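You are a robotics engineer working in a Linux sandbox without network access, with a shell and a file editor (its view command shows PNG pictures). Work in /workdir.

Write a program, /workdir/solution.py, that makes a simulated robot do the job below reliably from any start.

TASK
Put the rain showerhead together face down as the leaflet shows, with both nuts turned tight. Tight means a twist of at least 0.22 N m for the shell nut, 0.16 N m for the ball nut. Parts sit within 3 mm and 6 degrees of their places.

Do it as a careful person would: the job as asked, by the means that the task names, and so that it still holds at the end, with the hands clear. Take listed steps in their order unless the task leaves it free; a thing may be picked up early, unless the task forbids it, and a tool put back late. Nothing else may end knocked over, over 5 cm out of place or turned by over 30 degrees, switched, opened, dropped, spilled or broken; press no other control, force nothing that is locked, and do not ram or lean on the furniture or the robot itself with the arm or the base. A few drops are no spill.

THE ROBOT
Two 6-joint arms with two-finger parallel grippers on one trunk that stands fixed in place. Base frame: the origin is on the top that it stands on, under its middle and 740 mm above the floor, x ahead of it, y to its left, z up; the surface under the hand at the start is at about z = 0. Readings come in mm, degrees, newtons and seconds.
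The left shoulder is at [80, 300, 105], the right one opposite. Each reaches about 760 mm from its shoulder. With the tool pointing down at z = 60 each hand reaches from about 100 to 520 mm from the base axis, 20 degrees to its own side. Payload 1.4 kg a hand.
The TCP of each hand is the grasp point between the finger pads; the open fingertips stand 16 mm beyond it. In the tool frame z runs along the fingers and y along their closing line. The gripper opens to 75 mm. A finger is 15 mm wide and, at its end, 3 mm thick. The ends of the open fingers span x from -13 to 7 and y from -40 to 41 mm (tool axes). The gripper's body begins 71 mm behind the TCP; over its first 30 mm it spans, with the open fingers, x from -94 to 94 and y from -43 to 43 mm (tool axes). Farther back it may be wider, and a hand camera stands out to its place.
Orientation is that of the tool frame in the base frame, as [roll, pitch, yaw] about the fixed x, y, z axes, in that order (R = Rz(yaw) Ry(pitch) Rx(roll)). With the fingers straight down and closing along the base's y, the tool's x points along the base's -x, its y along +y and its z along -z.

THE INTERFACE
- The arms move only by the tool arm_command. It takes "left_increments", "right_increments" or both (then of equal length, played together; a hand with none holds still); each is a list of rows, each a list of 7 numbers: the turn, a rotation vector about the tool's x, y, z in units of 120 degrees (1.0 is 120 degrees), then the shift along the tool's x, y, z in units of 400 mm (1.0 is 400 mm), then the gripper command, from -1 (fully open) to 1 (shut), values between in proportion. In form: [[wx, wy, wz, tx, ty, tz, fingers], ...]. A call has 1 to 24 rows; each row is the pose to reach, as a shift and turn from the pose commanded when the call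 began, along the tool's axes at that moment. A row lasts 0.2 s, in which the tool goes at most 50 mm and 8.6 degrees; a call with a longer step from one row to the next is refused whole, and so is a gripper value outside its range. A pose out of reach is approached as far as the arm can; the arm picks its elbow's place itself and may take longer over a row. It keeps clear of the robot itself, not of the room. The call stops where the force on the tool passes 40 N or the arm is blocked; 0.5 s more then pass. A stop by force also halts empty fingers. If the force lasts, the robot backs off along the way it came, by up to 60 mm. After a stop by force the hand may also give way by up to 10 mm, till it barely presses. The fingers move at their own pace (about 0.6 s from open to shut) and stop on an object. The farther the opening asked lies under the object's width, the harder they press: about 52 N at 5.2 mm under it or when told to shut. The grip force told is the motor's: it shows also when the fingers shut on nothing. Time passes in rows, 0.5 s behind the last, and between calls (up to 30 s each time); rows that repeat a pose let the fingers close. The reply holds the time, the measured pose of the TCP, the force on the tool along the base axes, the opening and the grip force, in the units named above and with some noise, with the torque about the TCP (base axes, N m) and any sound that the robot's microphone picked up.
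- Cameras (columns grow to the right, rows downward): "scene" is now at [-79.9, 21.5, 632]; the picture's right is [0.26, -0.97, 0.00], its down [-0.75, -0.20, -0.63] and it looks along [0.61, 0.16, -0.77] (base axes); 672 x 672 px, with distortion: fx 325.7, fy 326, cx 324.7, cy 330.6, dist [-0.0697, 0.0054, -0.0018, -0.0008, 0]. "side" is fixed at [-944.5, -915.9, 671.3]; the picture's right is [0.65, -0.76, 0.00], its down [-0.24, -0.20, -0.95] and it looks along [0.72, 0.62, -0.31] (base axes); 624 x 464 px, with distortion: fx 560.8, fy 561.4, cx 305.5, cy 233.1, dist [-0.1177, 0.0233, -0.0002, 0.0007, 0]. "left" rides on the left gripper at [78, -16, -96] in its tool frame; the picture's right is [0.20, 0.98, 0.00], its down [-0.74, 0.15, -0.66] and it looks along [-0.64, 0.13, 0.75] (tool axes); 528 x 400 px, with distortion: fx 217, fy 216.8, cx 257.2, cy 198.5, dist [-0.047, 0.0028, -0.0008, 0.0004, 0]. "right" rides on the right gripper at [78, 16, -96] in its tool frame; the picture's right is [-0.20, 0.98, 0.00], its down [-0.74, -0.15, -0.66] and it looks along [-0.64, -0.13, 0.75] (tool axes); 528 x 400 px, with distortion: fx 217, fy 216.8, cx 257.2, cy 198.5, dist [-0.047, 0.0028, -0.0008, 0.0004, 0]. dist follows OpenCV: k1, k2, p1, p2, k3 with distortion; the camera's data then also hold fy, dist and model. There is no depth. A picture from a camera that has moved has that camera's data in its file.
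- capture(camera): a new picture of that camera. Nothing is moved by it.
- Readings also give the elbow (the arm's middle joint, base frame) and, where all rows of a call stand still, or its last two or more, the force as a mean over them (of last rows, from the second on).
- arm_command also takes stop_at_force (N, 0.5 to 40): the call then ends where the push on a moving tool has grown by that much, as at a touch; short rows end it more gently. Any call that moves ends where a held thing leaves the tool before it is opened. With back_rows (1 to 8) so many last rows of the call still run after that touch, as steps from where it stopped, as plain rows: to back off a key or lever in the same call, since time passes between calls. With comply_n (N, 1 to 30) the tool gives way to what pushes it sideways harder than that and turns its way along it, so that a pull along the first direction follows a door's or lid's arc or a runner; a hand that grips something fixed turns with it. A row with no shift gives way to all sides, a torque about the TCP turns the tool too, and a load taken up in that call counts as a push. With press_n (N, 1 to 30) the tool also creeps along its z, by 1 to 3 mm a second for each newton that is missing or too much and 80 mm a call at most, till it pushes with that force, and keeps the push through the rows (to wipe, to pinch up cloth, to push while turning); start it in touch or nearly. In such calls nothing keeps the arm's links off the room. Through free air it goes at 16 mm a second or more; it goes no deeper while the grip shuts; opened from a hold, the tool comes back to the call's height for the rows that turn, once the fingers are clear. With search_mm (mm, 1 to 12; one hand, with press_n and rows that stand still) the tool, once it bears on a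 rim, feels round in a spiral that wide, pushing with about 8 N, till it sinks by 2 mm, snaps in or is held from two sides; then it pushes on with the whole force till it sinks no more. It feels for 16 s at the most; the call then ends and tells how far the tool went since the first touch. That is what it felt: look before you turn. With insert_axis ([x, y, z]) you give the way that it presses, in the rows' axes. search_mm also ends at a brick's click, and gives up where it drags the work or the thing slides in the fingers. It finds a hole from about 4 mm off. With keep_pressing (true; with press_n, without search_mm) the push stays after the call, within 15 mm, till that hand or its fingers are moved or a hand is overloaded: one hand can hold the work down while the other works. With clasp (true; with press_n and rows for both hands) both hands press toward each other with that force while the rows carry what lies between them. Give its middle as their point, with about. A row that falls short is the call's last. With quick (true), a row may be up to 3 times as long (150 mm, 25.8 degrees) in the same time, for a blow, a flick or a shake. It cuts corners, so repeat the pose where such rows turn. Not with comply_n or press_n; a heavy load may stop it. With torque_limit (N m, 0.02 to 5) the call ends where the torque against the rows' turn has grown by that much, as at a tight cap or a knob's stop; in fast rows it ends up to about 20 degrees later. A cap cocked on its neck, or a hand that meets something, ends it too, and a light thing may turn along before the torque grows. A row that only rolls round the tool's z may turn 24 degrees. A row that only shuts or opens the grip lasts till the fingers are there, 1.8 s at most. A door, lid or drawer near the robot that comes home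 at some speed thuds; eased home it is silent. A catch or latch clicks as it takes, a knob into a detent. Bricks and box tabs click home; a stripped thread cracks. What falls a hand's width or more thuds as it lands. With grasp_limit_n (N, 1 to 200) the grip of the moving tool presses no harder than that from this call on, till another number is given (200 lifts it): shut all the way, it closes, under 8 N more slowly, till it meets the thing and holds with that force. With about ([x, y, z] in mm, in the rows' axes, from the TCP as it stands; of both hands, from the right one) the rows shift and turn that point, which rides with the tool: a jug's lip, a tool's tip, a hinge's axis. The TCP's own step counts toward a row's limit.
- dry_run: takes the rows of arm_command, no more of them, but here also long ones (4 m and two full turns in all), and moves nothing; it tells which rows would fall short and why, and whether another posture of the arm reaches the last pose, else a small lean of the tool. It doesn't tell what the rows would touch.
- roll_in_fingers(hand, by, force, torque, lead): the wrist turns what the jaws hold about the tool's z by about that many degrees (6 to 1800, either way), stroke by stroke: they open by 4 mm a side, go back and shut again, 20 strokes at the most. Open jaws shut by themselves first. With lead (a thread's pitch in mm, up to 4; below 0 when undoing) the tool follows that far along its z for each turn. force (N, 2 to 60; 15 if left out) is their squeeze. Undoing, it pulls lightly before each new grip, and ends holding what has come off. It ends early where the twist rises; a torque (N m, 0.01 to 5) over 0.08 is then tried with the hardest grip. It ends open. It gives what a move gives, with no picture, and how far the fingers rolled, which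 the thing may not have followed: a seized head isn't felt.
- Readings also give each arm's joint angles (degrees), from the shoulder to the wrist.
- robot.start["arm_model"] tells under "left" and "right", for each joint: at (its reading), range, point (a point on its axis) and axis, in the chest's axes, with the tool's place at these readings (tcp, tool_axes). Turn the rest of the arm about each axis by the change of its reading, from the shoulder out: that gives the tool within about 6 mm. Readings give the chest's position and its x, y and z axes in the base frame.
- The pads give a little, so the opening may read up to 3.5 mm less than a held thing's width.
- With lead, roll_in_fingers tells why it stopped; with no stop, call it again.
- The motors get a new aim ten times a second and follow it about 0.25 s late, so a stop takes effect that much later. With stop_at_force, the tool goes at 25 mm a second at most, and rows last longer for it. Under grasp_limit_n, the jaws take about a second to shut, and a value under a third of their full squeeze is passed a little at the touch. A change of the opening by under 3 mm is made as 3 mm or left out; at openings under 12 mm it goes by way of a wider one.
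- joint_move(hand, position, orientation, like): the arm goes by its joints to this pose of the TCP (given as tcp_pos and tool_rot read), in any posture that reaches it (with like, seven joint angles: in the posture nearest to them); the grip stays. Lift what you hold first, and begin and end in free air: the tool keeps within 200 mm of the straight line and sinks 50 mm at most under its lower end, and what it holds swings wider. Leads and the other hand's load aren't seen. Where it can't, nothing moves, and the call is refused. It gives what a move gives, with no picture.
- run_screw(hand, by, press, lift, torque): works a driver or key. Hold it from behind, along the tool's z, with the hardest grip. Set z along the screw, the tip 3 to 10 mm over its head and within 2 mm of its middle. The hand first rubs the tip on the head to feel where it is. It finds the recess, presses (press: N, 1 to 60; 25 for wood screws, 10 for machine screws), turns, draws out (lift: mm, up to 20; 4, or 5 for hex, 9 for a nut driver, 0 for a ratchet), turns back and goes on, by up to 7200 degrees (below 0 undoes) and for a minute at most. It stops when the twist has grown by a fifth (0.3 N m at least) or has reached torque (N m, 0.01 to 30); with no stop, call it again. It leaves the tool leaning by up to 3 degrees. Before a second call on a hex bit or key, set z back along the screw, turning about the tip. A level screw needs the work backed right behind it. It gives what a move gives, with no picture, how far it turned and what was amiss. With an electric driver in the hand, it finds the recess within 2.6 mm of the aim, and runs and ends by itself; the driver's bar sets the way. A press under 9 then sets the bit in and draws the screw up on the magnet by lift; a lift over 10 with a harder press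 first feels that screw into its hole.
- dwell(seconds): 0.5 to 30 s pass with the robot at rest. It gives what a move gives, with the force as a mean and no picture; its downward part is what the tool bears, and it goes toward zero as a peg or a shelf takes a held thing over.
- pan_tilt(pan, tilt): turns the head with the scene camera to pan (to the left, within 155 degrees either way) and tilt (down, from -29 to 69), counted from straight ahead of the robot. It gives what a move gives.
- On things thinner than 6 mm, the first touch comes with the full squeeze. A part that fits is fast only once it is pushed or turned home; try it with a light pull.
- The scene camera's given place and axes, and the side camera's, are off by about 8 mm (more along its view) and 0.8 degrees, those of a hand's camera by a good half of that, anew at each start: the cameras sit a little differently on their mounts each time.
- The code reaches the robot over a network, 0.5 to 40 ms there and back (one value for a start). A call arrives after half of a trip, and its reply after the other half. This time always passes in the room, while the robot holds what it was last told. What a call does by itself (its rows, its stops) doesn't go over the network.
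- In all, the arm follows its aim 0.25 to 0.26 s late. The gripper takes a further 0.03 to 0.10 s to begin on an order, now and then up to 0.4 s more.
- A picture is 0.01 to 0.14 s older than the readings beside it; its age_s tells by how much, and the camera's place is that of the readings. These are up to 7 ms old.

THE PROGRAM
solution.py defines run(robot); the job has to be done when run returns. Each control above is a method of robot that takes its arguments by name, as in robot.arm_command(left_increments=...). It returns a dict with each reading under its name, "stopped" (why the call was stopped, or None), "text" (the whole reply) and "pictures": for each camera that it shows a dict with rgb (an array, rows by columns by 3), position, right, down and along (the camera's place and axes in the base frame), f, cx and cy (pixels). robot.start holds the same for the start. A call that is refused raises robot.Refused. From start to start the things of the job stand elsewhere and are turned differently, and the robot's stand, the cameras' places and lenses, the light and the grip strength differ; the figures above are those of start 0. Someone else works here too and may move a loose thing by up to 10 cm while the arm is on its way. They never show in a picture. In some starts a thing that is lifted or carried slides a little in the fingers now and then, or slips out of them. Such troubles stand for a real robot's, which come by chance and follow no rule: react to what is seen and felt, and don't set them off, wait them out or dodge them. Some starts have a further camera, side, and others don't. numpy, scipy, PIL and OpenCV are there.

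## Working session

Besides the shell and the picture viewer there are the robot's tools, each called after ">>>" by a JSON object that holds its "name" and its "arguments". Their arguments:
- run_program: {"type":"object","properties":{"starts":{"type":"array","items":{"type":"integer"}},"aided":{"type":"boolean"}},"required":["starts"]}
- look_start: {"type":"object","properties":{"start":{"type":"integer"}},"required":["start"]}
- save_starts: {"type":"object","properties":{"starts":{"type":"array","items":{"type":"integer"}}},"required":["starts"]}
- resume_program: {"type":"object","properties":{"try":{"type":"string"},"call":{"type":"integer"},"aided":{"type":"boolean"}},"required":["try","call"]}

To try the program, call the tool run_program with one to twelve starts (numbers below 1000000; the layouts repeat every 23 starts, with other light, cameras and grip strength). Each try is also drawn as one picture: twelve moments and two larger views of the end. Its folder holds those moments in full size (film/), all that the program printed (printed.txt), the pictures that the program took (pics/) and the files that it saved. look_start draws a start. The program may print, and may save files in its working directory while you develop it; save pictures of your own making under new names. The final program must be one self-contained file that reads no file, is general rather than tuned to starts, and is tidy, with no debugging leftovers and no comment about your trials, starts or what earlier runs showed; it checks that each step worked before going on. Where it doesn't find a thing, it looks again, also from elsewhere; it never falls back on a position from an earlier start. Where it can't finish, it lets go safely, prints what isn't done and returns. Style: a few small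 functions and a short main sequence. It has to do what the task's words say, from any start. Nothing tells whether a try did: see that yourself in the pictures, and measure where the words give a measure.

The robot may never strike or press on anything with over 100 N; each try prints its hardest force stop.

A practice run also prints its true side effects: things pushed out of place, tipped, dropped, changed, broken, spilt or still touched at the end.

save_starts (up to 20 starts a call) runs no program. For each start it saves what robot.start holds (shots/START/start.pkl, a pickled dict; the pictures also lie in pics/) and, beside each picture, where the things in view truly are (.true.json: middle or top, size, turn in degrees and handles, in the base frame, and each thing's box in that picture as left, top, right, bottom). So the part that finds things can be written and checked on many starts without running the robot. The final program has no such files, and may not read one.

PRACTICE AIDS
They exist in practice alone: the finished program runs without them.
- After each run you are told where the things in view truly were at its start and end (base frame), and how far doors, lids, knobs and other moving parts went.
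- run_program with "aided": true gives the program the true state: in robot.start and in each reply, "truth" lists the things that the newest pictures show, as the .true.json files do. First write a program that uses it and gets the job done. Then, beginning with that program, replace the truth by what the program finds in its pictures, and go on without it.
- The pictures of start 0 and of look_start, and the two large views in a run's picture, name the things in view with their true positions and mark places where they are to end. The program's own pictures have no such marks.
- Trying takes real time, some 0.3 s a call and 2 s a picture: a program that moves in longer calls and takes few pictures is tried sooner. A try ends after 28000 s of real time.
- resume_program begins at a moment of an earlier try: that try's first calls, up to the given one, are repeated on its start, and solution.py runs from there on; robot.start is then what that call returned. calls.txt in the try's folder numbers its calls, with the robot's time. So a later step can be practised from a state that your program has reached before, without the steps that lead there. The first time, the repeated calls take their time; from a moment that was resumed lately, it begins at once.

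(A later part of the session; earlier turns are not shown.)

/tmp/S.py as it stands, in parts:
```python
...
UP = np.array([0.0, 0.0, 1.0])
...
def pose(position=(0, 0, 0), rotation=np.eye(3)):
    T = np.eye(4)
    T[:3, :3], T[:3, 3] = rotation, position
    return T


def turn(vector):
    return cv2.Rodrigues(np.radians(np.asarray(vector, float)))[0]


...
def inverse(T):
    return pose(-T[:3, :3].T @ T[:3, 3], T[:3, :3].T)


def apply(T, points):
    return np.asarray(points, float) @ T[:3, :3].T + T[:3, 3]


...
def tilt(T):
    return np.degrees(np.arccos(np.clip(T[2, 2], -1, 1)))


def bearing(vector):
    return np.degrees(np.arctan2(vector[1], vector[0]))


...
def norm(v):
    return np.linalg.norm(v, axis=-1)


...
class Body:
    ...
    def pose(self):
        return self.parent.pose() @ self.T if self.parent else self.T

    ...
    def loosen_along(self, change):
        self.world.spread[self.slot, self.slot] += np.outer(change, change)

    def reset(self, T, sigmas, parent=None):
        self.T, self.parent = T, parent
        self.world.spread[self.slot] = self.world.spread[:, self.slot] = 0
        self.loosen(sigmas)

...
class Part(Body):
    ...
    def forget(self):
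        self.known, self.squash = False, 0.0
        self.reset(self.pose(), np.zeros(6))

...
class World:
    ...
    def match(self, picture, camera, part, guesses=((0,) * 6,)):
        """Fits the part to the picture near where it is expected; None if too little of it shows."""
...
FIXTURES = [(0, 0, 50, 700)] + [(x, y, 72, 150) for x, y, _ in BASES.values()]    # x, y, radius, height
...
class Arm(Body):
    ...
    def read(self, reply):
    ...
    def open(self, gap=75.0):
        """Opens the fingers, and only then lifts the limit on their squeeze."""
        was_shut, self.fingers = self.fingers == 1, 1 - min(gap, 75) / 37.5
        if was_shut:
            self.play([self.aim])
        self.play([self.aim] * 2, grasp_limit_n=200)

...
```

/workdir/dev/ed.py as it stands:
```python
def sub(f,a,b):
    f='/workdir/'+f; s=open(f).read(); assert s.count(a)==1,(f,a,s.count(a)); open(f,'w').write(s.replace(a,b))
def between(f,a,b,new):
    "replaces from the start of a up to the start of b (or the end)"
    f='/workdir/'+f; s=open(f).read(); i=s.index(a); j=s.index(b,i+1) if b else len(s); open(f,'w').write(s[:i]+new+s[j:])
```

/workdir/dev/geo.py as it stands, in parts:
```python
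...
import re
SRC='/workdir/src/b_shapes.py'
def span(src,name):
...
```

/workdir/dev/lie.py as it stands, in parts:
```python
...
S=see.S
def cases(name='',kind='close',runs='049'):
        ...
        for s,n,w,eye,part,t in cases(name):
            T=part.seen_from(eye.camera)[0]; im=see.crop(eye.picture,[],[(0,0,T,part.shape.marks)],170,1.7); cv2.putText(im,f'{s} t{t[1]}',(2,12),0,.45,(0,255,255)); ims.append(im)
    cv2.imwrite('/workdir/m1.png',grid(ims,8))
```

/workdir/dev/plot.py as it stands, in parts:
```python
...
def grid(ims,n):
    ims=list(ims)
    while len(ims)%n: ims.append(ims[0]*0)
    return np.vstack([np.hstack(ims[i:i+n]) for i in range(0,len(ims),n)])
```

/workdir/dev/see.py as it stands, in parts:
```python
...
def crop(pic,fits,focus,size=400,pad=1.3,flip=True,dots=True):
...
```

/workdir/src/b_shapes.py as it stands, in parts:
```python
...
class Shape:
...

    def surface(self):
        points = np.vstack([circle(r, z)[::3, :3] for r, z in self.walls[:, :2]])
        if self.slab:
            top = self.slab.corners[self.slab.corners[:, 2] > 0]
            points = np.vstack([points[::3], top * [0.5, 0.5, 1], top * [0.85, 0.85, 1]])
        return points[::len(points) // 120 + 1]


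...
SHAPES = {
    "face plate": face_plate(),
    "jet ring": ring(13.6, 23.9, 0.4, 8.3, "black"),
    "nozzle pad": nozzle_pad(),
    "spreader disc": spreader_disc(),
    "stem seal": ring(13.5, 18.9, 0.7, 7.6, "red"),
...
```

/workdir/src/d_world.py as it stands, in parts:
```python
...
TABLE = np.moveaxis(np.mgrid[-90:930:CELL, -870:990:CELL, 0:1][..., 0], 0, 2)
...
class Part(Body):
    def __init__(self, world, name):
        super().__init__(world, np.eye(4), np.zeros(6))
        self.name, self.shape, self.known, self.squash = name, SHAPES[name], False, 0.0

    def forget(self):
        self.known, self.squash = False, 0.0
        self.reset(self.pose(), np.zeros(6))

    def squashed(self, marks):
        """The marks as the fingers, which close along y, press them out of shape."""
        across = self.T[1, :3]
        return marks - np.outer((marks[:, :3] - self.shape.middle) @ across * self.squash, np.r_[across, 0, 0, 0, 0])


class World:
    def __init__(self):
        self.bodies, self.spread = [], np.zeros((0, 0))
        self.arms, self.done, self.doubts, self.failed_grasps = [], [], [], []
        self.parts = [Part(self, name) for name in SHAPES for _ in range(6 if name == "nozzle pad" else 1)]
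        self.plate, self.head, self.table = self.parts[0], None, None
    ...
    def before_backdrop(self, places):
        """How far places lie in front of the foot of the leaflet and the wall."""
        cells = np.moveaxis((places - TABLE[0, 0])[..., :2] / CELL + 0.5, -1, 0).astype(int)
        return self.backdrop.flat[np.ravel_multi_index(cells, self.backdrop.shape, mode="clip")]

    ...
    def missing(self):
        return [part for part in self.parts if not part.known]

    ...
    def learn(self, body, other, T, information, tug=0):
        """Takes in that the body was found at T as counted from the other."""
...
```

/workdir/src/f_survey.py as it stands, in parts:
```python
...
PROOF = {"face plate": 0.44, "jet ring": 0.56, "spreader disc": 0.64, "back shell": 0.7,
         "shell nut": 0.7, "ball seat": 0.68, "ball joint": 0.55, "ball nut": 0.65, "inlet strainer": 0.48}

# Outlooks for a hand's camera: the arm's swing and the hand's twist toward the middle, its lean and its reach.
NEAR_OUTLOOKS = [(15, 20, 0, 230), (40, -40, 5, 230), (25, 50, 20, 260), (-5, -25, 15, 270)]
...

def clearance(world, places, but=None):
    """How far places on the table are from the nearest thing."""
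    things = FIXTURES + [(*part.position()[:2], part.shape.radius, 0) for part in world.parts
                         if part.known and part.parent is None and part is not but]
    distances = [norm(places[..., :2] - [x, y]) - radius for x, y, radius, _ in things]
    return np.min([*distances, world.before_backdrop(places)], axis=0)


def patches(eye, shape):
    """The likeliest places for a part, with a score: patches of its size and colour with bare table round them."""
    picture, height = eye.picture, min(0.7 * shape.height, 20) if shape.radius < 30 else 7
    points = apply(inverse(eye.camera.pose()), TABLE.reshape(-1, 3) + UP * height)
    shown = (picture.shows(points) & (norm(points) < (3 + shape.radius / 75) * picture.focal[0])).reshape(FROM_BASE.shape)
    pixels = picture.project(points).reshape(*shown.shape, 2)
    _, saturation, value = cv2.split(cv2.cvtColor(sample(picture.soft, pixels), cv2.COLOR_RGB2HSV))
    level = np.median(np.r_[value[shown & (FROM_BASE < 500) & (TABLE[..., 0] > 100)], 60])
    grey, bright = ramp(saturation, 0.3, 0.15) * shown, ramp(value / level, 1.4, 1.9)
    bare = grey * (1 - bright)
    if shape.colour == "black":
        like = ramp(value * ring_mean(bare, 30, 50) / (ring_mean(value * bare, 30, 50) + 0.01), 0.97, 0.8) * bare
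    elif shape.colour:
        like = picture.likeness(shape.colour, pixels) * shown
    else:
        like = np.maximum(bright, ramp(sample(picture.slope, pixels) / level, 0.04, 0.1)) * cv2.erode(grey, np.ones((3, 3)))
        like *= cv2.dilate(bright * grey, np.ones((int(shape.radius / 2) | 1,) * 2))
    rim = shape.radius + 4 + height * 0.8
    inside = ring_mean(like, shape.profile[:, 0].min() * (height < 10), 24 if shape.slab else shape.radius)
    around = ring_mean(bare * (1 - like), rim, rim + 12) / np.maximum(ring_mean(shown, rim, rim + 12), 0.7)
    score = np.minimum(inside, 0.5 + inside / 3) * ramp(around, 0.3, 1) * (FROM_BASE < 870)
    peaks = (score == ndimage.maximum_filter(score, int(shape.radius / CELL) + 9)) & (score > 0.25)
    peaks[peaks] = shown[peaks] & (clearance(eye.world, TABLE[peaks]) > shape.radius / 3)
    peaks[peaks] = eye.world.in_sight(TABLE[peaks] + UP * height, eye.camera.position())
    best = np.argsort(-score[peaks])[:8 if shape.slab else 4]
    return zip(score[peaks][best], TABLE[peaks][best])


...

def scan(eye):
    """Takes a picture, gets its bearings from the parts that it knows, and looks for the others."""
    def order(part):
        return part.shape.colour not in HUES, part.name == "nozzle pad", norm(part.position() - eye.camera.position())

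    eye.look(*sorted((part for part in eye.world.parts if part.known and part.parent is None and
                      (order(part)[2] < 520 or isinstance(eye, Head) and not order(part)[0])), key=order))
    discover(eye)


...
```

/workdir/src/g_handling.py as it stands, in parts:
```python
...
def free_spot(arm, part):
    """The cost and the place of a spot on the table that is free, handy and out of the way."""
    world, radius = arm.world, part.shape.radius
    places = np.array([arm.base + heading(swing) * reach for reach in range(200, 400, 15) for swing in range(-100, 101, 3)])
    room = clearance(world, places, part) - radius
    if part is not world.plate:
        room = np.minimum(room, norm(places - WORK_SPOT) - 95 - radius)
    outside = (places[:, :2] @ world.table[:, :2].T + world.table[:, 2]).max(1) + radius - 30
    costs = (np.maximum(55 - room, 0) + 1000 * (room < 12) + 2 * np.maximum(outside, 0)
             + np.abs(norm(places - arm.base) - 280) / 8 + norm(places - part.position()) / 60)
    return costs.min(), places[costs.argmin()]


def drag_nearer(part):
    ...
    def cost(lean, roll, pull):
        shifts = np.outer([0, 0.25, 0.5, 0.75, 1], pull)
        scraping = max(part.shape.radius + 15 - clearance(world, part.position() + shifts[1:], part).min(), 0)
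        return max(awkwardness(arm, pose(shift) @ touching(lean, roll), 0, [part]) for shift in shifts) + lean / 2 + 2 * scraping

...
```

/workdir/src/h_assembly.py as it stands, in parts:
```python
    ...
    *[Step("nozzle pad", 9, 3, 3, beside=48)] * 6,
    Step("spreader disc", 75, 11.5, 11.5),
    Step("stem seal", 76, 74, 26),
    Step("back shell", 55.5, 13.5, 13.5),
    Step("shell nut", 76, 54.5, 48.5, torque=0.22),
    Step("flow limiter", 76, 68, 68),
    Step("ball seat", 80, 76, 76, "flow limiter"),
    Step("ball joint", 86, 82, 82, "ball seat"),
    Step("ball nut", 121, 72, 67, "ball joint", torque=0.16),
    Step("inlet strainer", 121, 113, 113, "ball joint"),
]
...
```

View /workdir/m1.png

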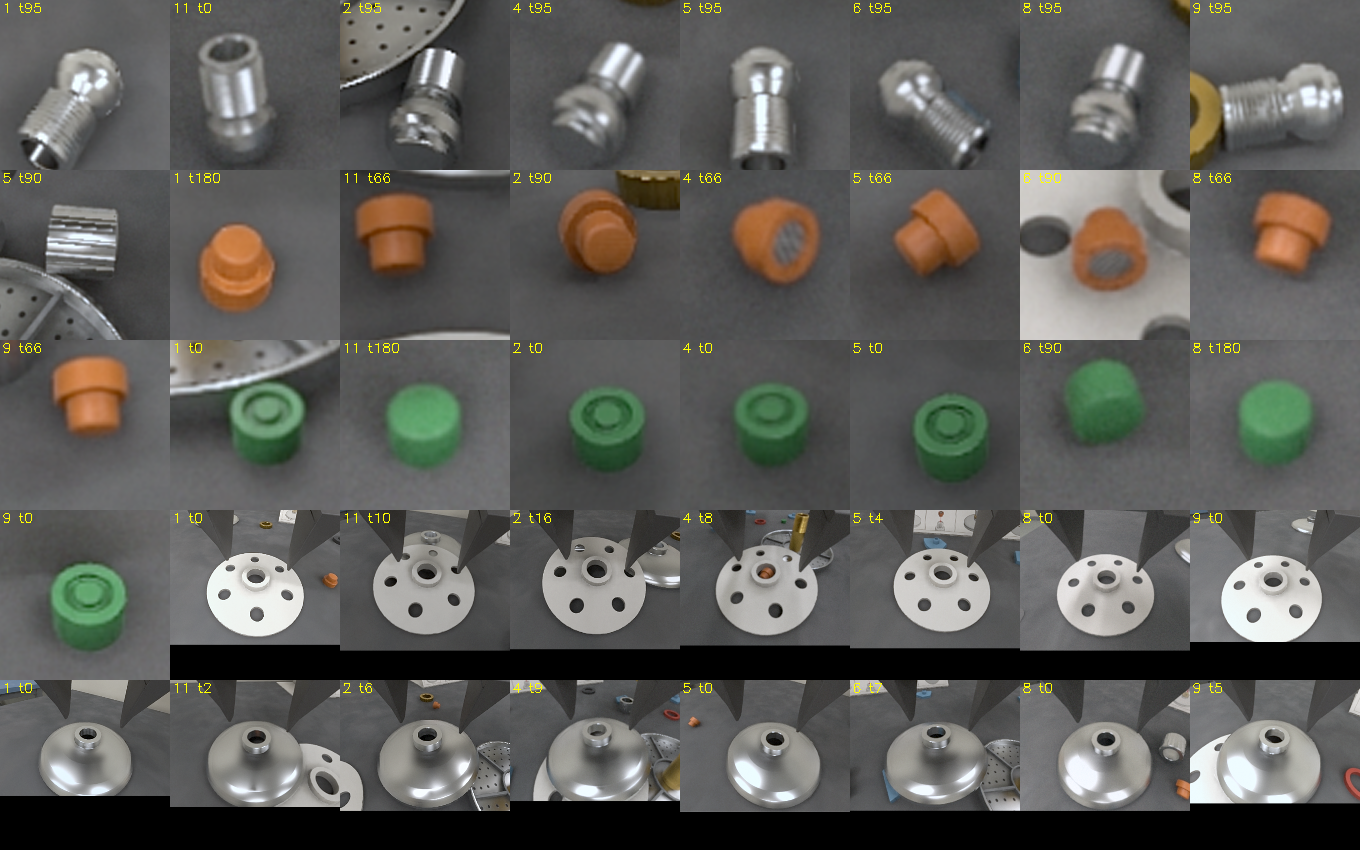

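```bash
cd /workdir/dev; cat > lie2.py <<'E'
from lie import *
globals().update({k:v for k,v in vars(S).items() if k[0]!='_'})
TILTS={"spreader disc":(9,18),"back shell":(9,18),"flow limiter":(90,180),"ball joint":(95,180),"ball nut":(90,180),"inlet strainer":(66,90,180)}
def lying(shape,place,angle,direction):
    R=turn([0,0,direction])@turn([0,angle,0]); low=(shape.profile@R[2,::2]).min()*(angle>0)
    return pose((place-R@shape.middle)*[1,1,0]-UP*low,R)
def lies(part,place):
    return [lying(part.shape,place,a,d) for a in (0,*TILTS.get(part.name,())) for d in np.linspace(0,360,1 if a%180==0 else int(min(a/1.5,18)),endpoint=False)]
def try_at(eye,part,T):
    period,loose=part.shape.period,2+part.shape.radius/12; t=tilt(T)
    part.reset(inverse(eye.camera.pose())@T,[0,0,0,0,0,period],eye.camera)
    A=np.kron(np.eye(2),T[:3,:3]); c=1<t<45
    part.world.spread[part.slot,part.slot]+=A.T*np.square([loose,loose,1+3*c,1+3*c,1+3*c,8*(45<t<170)])@A
    part.loosen_along(np.r_[inverse(part.T)[:3,3]*0.015,0,0,0]); part.known=True
    yaws=np.arange(0,period or 1,12)-period/2
    f=part.world.match(eye.picture,eye.camera,part,np.outer(yaws,np.eye(6)[5])); part.forget(); return f
rng=np.random.default_rng(0); ims=[]
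for name in sys.argv[1:]:
    for s,n,w,eye,part,t in cases(name):
        place=np.array(t[0])+rng.normal(0,2.5,3); t0=time.time()
        R=[(f,T) for T in lies(part,place) for f in [try_at(eye,part,T)] if f]
        key=lambda f:(f.agreement-f.surprise/150-.4)*len(f.marks)*(f.colour>.5)
        R.sort(key=lambda e:-key(e[0])); ax=lambda f:(eye.camera.pose()@f.T)[:3,2]
        shown=[]
        for f,T in R:
            if all(ax(f)@ax(g)<(.995 if part.shape.radius>60 else .93) for g in shown): shown.append(f)
        print(name,s,'t',t[1],'|',*[f"t{np.degrees(np.arccos(ax(f)[2])):.0f} d{bearing(ax(f)):.0f} a{f.agreement:.2f} n{len(f.marks)} s{f.surprise:.0f} c{f.colour:.1f} k{key(f):.0f} |" for f in shown[:2]],f'{time.time()-t0:.1f}')
        f=R[0][0]; im=see.crop(eye.picture,[(0,1,f.T,f.marks)],[(0,0,f.T,part.shape.marks)],170,1.4); cv2.putText(im,f'{s} t{t[1]}',(2,12),0,.45,(0,255,255)); ims.append(im)
cv2.imwrite('/workdir/m1.png',grid(ims,8))
E
python lie2.py joint 'ball nut' strainer limiter disc shell
```

```text
joint 1 t 95 | t95 d127 a0.74 n94 s7 c1.0 k28 | t95 d-2 a0.57 n57 s5 c1.0 k8 | 0.2
joint 11 t 0 | t1 d40 a0.82 n94 s12 c1.0 k32 | t95 d55 a0.41 n58 s3 c1.0 k-0 | 0.2
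joint 2 t 95 | t95 d42 a0.63 n58 s3 c1.0 k12 | t96 d6 a0.53 n62 s9 c1.0 k4 | 0.2
joint 4 t 95 | t96 d-22 a0.53 n58 s4 c1.0 k6 | t95 d18 a0.35 n58 s5 c1.0 k-4 | 0.3
joint 5 t 95 | t93 d-19 a0.56 n56 s7 c1.0 k6 | t95 d178 a0.49 n94 s4 c1.0 k6 | 0.2
joint 6 t 95 | t95 d-166 a0.50 n100 s2 c1.0 k9 | t94 d-19 a0.53 n57 s6 c1.0 k5 | 0.2
joint 8 t 95 | t95 d-18 a0.58 n57 s5 c1.0 k9 | t179 d158 a0.36 n53 s3 c1.0 k-3 | 0.3
joint 9 t 95 | t95 d100 a0.83 n87 s3 c1.0 k36 | t97 d-38 a0.55 n56 s13 c1.0 k4 | 0.2
ball nut 5 t 90 | t89 d-55 a0.79 n100 s3 c1.0 k37 | t88 d132 a0.71 n109 s7 c1.0 k28 | 0.3
strainer 1 t 180 | t180 d-145 a0.94 n83 s5 c1.0 k42 | t66 d172 a0.67 n77 s5 c1.0 k18 | 0.5
strainer 11 t 66 | t65 d5 a0.69 n83 s9 c1.0 k20 | t90 d3 a0.45 n83 s7 c1.0 k0 | 0.5
strainer 2 t 90 | t90 d41 a0.90 n87 s1 c1.0 k43 | t66 d-153 a0.67 n70 s2 c1.0 k18 | 0.5
strainer 4 t 66 | t66 d-165 a0.66 n84 s2 c0.9 k20 | t65 d127 a0.52 n78 s6 c0.9 k6 | 0.5
strainer 5 t 66 | t66 d20 a0.71 n83 s5 c1.0 k23 | t64 d124 a0.55 n85 s5 c0.9 k10 | 0.5
strainer 6 t 90 | t91 d-133 a0.73 n78 s2 c0.9 k25 | t66 d-126 a0.55 n73 s2 c0.9 k10 | 0.5
strainer 8 t 66 | t66 d-0 a0.69 n84 s7 c1.0 k20 | t91 d-81 a0.45 n91 s5 c1.0 k1 | 0.5
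strainer 9 t 66 | t65 d-19 a0.68 n83 s6 c1.0 k20 | t90 d-22 a0.47 n83 s5 c1.0 k3 | 0.5
limiter 1 t 0 | t1 d-22 a0.93 n83 s5 c1.0 k41 | t179 d142 a0.92 n45 s5 c1.0 k22 | 0.3
limiter 11 t 180 | t180 d111 a0.91 n50 s1 c1.0 k25 | t90 d10 a0.68 n50 s2 c1.0 k13 | 0.3
limiter 2 t 0 | t1 d166 a0.90 n87 s4 c1.0 k42 | t179 d-23 a0.92 n50 s3 c1.0 k25 | 0.2
limiter 4 t 0 | t0 d-169 a0.84 n88 s1 c1.0 k38 | t179 d21 a0.82 n50 s1 c1.0 k20 | 0.2
limiter 5 t 0 | t1 d-132 a0.91 n88 s6 c1.0 k41 | t179 d31 a0.89 n50 s5 c1.0 k23 | 0.2
limiter 6 t 90 | t91 d30 a0.60 n50 s4 c1.0 k9 | t90 d7 a0.53 n50 s3 c1.0 k6 | 0.2
limiter 8 t 180 | t180 d-141 a0.83 n50 s5 c1.0 k20 | t90 d-123 a0.53 n80 s2 c0.9 k10 | 0.2
limiter 9 t 0 | t1 d-173 a0.91 n88 s7 c1.0 k41 | t179 d6 a0.91 n50 s6 c1.0 k23 | 0.2
disc 1 t 0 | t0 d-149 a0.90 n328 s0 c0.9 k162 | t12 d-179 a0.48 n137 s1 c0.8 k10 | 3.9
disc 11 t 10 | t10 d-124 a0.85 n357 s1 c0.9 k158 | t21 d-149 a0.51 n142 s5 c0.9 k11 | 3.7
disc 2 t 16 | t16 d-166 a0.93 n222 s2 c0.9 k115 | t4 d-38 a0.46 n96 s3 c0.7 k4 | 3.8
disc 4 t 8 | t8 d53 a0.86 n230 s1 c0.9 k104 | t16 d61 a0.44 n156 s1 c0.9 k5 | 3.8
disc 5 t 4 | t4 d-166 a0.85 n382 s18 c0.9 k129 | t15 d-156 a0.43 n137 s4 c0.8 k1 | 3.8
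disc 8 t 0 | t0 d89 a0.85 n366 s0 c0.9 k164 | t10 d112 a0.32 n109 s3 c0.8 k-10 | 3.7
disc 9 t 0 | t1 d-21 a0.79 n103 s12 c0.9 k32 | t13 d-131 a0.42 n122 s6 c0.8 k-2 | 3.9
shell 1 t 0 | t0 d-123 a0.83 n175 s0 c1.0 k75 | t8 d-49 a0.46 n173 s3 c1.0 k7 | 0.4
shell 11 t 2 | t1 d62 a0.85 n176 s3 c1.0 k77 | t9 d58 a0.48 n175 s1 c1.0 k13 | 0.4
shell 2 t 6 | t6 d45 a0.80 n183 s2 c1.0 k71 | t12 d119 a0.39 n177 s1 c1.0 k-4 | 0.4
shell 4 t 9 | t9 d15 a0.58 n174 s0 c1.0 k32 | t18 d58 a0.33 n171 s0 c1.0 k-13 | 0.4
shell 5 t 0 | t1 d132 a0.75 n184 s5 c1.0 k58 | t8 d61 a0.39 n182 s6 c1.0 k-9 | 0.4
shell 6 t 7 | t7 d4 a0.77 n178 s0 c1.0 k65 | t8 d-47 a0.43 n184 s1 c1.0 k4 | 0.4
shell 8 t 0 | t0 d33 a0.76 n183 s0 c1.0 k66 | t6 d1 a0.43 n181 s4 c1.0 k-0 | 0.4
shell 9 t 5 | t7 d-47 a0.62 n176 s4 c1.0 k34 | t7 d-102 a0.40 n173 s4 c1.0 k-4 | 0.4
```

View /workdir/m1.png

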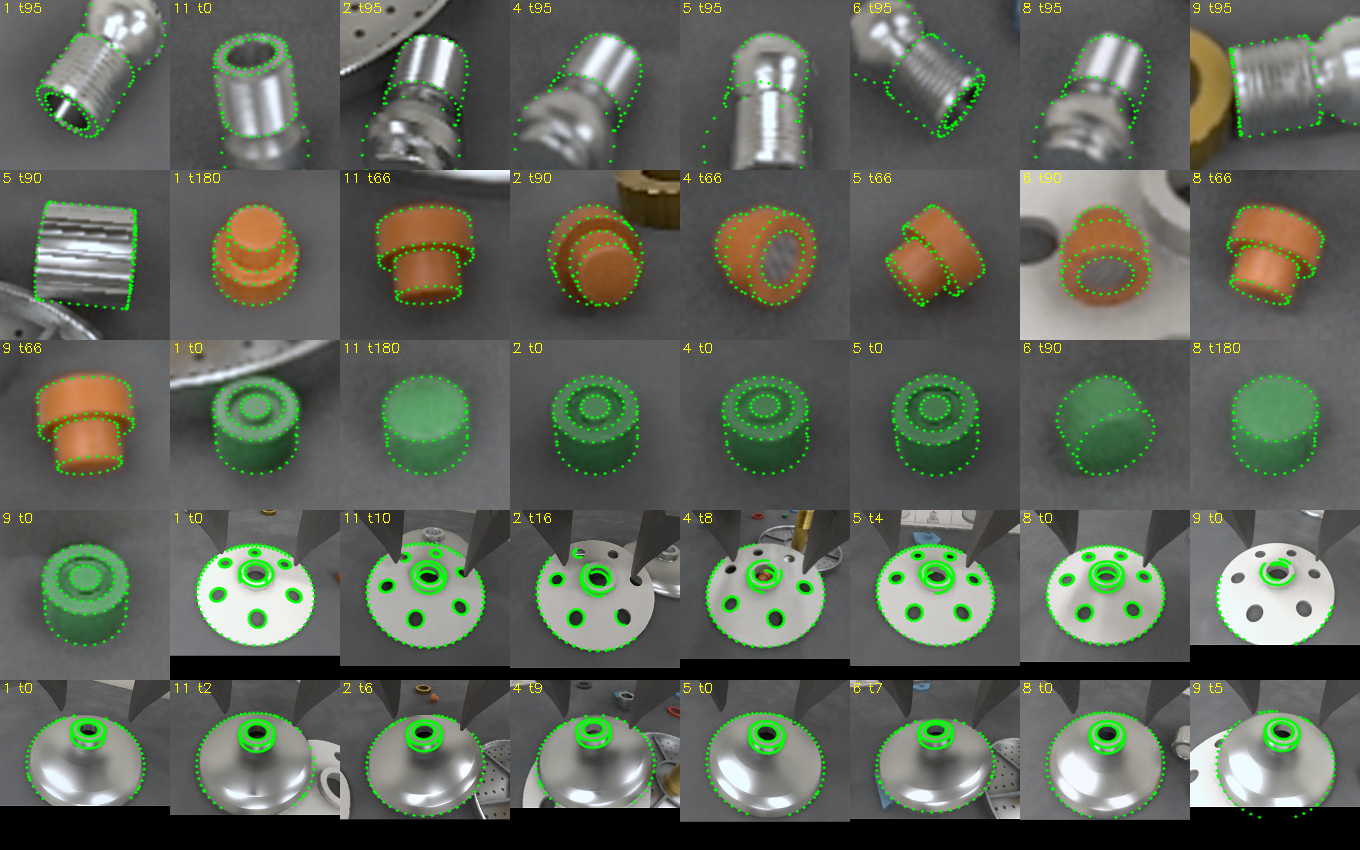

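```bash
cd /workdir/dev; cat > lie3.py <<'E'
import sys; sys.argv=sys.argv[:1]
exec(open('lie2.py').read().split('rng=')[0])
C=[]; ims=[]
D={'1':127,'11':None,'2':42,'4':-22,'5':178,'6':-166,'8':-18,'9':100}
for s,n,w,eye,part,t in cases('joint'):
    T=lying(part.shape,np.array(t[0]),95*(D[s] is not None),D[s] or 0); f=try_at(eye,part,T); C.append((eye,part,T))
    im=see.crop(eye.picture,[(0,1,f.T,f.marks)],[(0,0,f.T,f.marks)],330,1.25); ims.append(im)
cv2.imwrite('/workdir/m1.png',grid(ims,4))
E
python lie3.py
```

```text
(no output)
```

View /workdir/m1.png

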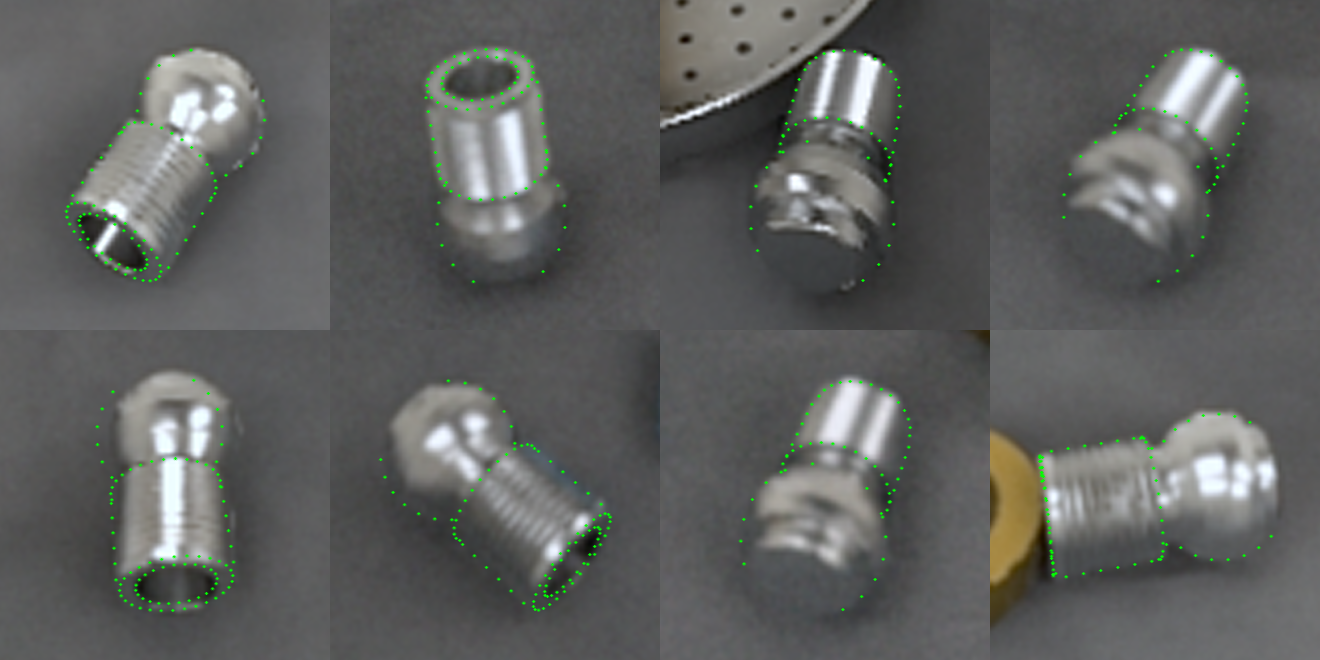

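```bash
cd /workdir; cp -r src bak/src_050; cd dev; python - <<'E'
from ed import *
sub('src/b_shapes.py','''    def surface(self):''','''    def resting(self, place, angle=0, direction=0):
        """Its pose on the table with the middle over a place, tilted by an angle toward a direction."""
        R = turn([0, 0, direction]) @ turn([0, angle, 0])
        lowest = (self.profile @ R[2, ::2]).min() * (angle > 0)
        return pose((place - R @ self.middle) * [1, 1, 0] - UP * lowest, R)

    def surface(self):''')
sub('src/d_world.py','''        self.name, self.shape, self.known, self.squash = name, SHAPES[name], False, 0.0

''','''        self.name, self.shape, self.known, self.squash = name, SHAPES[name], False, 0.0
        self.upset = False    # whether it may have fallen over

    def position(self):
        return apply(self.pose(), self.shape.middle) - self.shape.middle

    def has_fallen(self):
        return tilt(self.pose()) > 45

    def stir(self, sideways, upward, askew, turned):
        """Loosens the pose along and about the room's axes."""
        axes = np.kron(np.eye(2), self.pose()[:3, :3])
        turned *= bool(self.shape.period) or abs(axes[2, 2]) < 0.7
        for axis, sigma in zip(axes, (sideways, sideways, upward, askew, askew, turned)):
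            self.loosen_along(axis * sigma)

''')
sub('src/f_survey.py','''# Outlooks for''','''# How far a part may be tilted after a fall: cocked on something, on its side or upside down.
TILTS = {"spreader disc": (9, 18), "back shell": (9, 18), "flow limiter": (90, 180), "ball seat": (90,),
         "ball joint": (95,), "ball nut": (90, 180), "inlet strainer": (66, 90, 180)}

# Outlooks for''')
between('src/f_survey.py','def try_at','def scan(eye)','''def lies(part, place):
    """The poses in which a part may lie at a place."""
    return [part.shape.resting(place, angle, direction) for angle in (0, *TILTS.get(part.name, ()) * part.upset)
            for direction in range(0, 360, max(540 // (angle % 180 or 1), 10))]


def leeway(T):
    """How uncertain the height and the tilt are of a part that lies like this."""
    return 4 if 1 < tilt(T) < 45 else 0.05


def try_at(eye, part, T):
    """Fits a part that is not found yet to the picture, as lying about at T."""
    period, loose = part.shape.period, max(leeway(T), 1)
    part.reset(inverse(eye.camera.pose()) @ T, np.zeros(6), eye.camera)
    part.stir(2 + part.shape.radius / 12, loose, loose, period or 5)
    part.loosen_along(np.r_[inverse(part.T)[:3, 3] * 0.015, 0, 0, 0])
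    part.known = True
    yaws = np.arange(0, period or 1, 12) - period / 2
    found = part.world.match(eye.picture, eye.camera, part, np.outer(yaws, np.eye(6)[5]))
    part.forget()
    return found


def adopt(eye, part, T, found):
    """Takes the part to be where it was found, lying like T."""
    seen = eye.camera.pose() @ found.T
    part.reset(part.shape.resting(apply(seen, part.shape.middle), round(tilt(T)), bearing(seen[:3, 1]) - 90), np.zeros(6))
    part.stir(50, leeway(T) * 2, leeway(T), 20)
    part.world.learn(part, eye.camera, found.T, found.information, found.tug)
    part.known = bool(is_vacant(part, part.position()))


def discover(eye):
    """Looks in the eye's newest picture for the parts that are not found yet."""
    world, finds = eye.world, []
    for name, part in {part.name: part for part in world.missing()}.items():
        for score, place in patches(eye, part):
            doubts = sum(name == other and norm(place - where) < 25 for other, where in world.doubts)
            needed = PROOF.get(name, 0.55) + max(0.65 - score, 0) / 2 + 0.1 * doubts
            for T in lies(part, place):
                found = try_at(eye, part, T)
                if found and found.colour > 0.5 and len(found.marks) > 0.45 * len(part.shape.marks):
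                    finds.append((found.agreement - needed - 0.08 * (tilt(T) > 1), name, T, found))
    for merit, name, T, found in sorted(finds, key=lambda each: -each[0]):
        part = next((part for part in world.missing() if part.name == name), None)
        if merit > 0 and part and is_vacant(part, apply(eye.camera.pose() @ found.T, part.shape.middle)):
            adopt(eye, part, T, found)


''')
between('src/f_survey.py','def clearance','    """The likeliest','''def clearance(world, places, but=()):
    """How far places on the table are from the nearest thing."""
    things = FIXTURES + [(*part.position()[:2], part.shape.radius, 0) for part in world.parts
                         if part.known and part.parent is None and part not in but]
    distances = [norm(places[..., :2] - [x, y]) - radius for x, y, radius, _ in things]
    return np.min([*distances, world.before_backdrop(places)], axis=0)


def is_vacant(part, places):
    """Whether a part may lie at these places. After a fall it may lie over smaller ones."""
    smaller = [each for each in part.world.parts if part.upset and each.shape.radius < part.shape.radius - 30]
    return clearance(part.world, places, smaller) > (4 if part.upset else part.shape.radius / 3)


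def patches(eye, part):
''')
sub('src/f_survey.py','''    picture, height = eye.picture, min(0.7 * shape.height, 20) if shape.radius < 30 else 7
''','''    picture, shape = eye.picture, part.shape
    height = min(0.7 * shape.height, 20) if shape.radius < 30 else 7
''')
sub('src/f_survey.py','(clearance(eye.world, TABLE[peaks]) > shape.radius / 3)','is_vacant(part, TABLE[peaks])')
sub('src/g_handling.py','clearance(world, places, part) - radius','clearance(world, places, [part]) - radius')
sub('src/g_handling.py','shifts[1:], part).min()','shifts[1:], [part]).min()')
E
cat > lie4.py <<'E'
"discovery of fallen parts in the head's and the resting hand's pictures"
from lie import *
import collections
S.Part.upset=False
for name in sys.argv[1:]:
    D=collections.defaultdict(list)
    for s,n,w,eye,part,t in cases(name,'S rest'):
        part.forget(); part.upset=True; t0=time.time(); w.missing=lambda:[part]*(not part.known); log=[]; ad=S.adopt
        def a(eye,part,T,f): log.append(f.agreement); ad(eye,part,T,f)
        P=[(sc,p) for sc,p in S.patches(eye,part) if t and S.norm((p-t[0])[:2])<30]
        S.adopt=a; S.discover(eye); S.adopt=ad
        d=t and S.norm((part.position()-t[0])[:2])
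        if part.known: r=f"{'OK' if t and d<25 else part.position()[:2].astype(int)} t{S.tilt(part.pose()):.0f} a{log[-1]:.2f}"
        else: r='-'+(f"a{max([f.agreement for T in S.lies(part,P[0][1]) for f in [S.try_at(eye,part,T)] if f],default=0):.2f}" if P else '')
        D[s,t and t[1]].append(r+(f' p{P[0][0]:.2f}' if P else '')+' |')
    for k,v in D.items(): print(name,*k,*v)
E
(python lie4.py joint 'ball nut' strainer limiter shell > /tmp/a.txt & python lie4.py disc > /tmp/b.txt; wait); cat /tmp/a.txt /tmp/b.txt
```

```text
joint 1 95 OK t95 a0.74 p0.83 | OK t95 a0.67 p0.83 | OK t95 a0.67 p0.83 | OK t95 a0.65 p0.80 |
joint 11 0 OK t95 a0.79 p0.83 | OK t0 a0.74 p0.83 | OK t95 a0.75 p0.83 | [488 -52] t95 a0.76 p0.69 |
joint 2 95 OK t95 a0.72 p0.62 | OK t95 a0.77 p0.60 | -a0.64 p0.59 | - |
joint 4 95 OK t95 a0.72 p0.83 | -a0.58 p0.83 | -a0.57 p0.83 | - |
joint 5 95 -a0.59 p0.83 | OK t95 a0.64 p0.82 | OK t95 a0.63 p0.83 | -a0.60 p0.82 |
joint 6 95 OK t95 a0.69 p0.82 | OK t95 a0.77 p0.83 | OK t95 a0.73 p0.79 | OK t95 a0.67 p0.80 |
joint 8 95 OK t95 a0.73 p0.83 | OK t95 a0.78 p0.83 | [-98 108] t95 a0.64 p0.83 | - |
joint 9 95 OK t95 a0.65 p0.64 | [298 755] t95 a0.75 p0.65 | OK t95 a0.71 p0.65 | - |
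ball nut 1 None - | - | - |
ball nut 11 None [117 100] t0 a0.79 | [115 101] t0 a0.78 | [116 100] t0 a0.83 |
ball nut 2 None - | - | - |
ball nut 4 None - | [386 -61] t180 a0.83 | - |
ball nut 5 90 -a0.61 p0.62 | -a0.73 p0.64 | OK t90 a0.77 p0.63 | - |
ball nut 6 None - | - | - |
ball nut 8 None [459 355] t90 a0.81 | - | - |
ball nut 9 None [383  92] t0 a0.91 | [383  92] t0 a0.90 | [383  91] t0 a0.90 |
strainer 1 180 OK t90 a0.74 p0.83 | OK t66 a0.73 p0.83 | OK t180 a0.80 p0.83 | OK t180 a0.93 p0.83 |
strainer 11 66 OK t66 a0.77 p0.78 | OK t66 a0.74 p0.77 | OK t66 a0.71 p0.78 | OK t66 a0.66 p0.67 |
strainer 2 90 OK t66 a0.86 p0.82 | OK t66 a0.82 p0.81 | OK t66 a0.78 p0.81 | OK t90 a0.82 p0.60 |
strainer 4 66 OK t0 a0.67 p0.83 | OK t0 a0.69 p0.83 | OK t0 a0.69 p0.83 | OK t66 a0.82 p0.82 |
strainer 5 66 - | - | - | OK t66 a0.73 p0.80 |
strainer 6 90 - | - | - | - |
strainer 8 66 OK t66 a0.79 p0.83 | - | OK t66 a0.72 p0.83 | OK t90 a0.57 p0.83 |
strainer 9 66 OK t66 a0.90 p0.83 | OK t66 a0.77 p0.83 | OK t66 a0.84 p0.83 | OK t66 a0.84 p0.79 |
limiter 1 0 OK t0 a0.81 p0.72 | OK t0 a0.81 p0.69 | OK t0 a0.84 p0.70 | OK t0 a0.88 p0.82 |
limiter 11 180 OK t0 a0.87 p0.83 | OK t0 a0.85 p0.83 | OK t0 a0.85 p0.83 | OK t0 a0.78 p0.83 |
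limiter 2 0 OK t0 a0.96 p0.83 | - | OK t0 a0.92 p0.83 | OK t0 a0.93 p0.83 |
limiter 4 0 OK t0 a0.88 p0.83 | OK t0 a0.87 p0.83 | OK t0 a0.85 p0.83 | OK t0 a0.88 p0.83 |
limiter 5 0 OK t0 a0.76 p0.83 | OK t0 a0.73 p0.83 | OK t0 a0.77 p0.83 | OK t0 a0.81 p0.43 |
limiter 6 90 OK t90 a0.86 p0.83 | OK t90 a0.86 p0.83 | OK t90 a0.96 p0.83 | OK t0 a0.61 p0.83 |
limiter 8 180 OK t0 a0.91 p0.83 | OK t0 a0.88 p0.83 | OK t0 a0.86 p0.83 | OK t0 a0.79 p0.83 |
limiter 9 0 OK t0 a0.82 p0.83 | OK t0 a0.90 p0.83 | OK t0 a0.81 p0.83 | OK t0 a0.74 p0.66 |
shell 1 0 OK t0 a0.90 p0.69 | - | - | OK t0 a0.96 p0.53 |
shell 11 2 - | - | - | - |
shell 2 6 OK t0 a0.79 p0.60 | OK t0 a0.83 p0.60 | OK t0 a0.86 p0.60 | OK t0 a0.85 p0.66 |
shell 4 9 - | - | - | - |
shell 5 0 - | - | - | OK t0 a0.92 p0.73 |
shell 6 7 OK t8 a0.80 p0.65 | OK t8 a0.84 p0.61 | OK t9 a0.86 p0.63 | OK t8 a0.88 p0.64 |
shell 8 0 - | - | - | - |
shell 9 5 - | - | - | - |
disc 1 0 OK t0 a0.95 p0.77 | OK t0 a0.94 p0.73 | OK t0 a0.90 p0.62 | OK t0 a0.97 p0.78 |
disc 11 10 OK t10 a0.96 p0.52 | OK t10 a0.97 p0.53 | OK t10 a0.97 p0.52 | OK t10 a0.81 p0.62 |
disc 2 16 OK t14 a0.97 p0.50 | OK t15 a0.95 p0.48 | OK t16 a0.95 p0.31 | OK t17 a0.93 p0.46 |
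disc 4 8 OK t7 a0.98 p0.72 | OK t7 a0.97 p0.71 | OK t8 a0.96 p0.66 | - |
disc 5 4 OK t0 a0.85 p0.69 | OK t0 a0.86 p0.68 | - | OK t0 a0.89 p0.63 |
disc 8 0 -a0.97 p0.42 | - | - | OK t0 a0.90 p0.76 |
disc 9 0 - | - | - | -a0.95 p0.77 |
```

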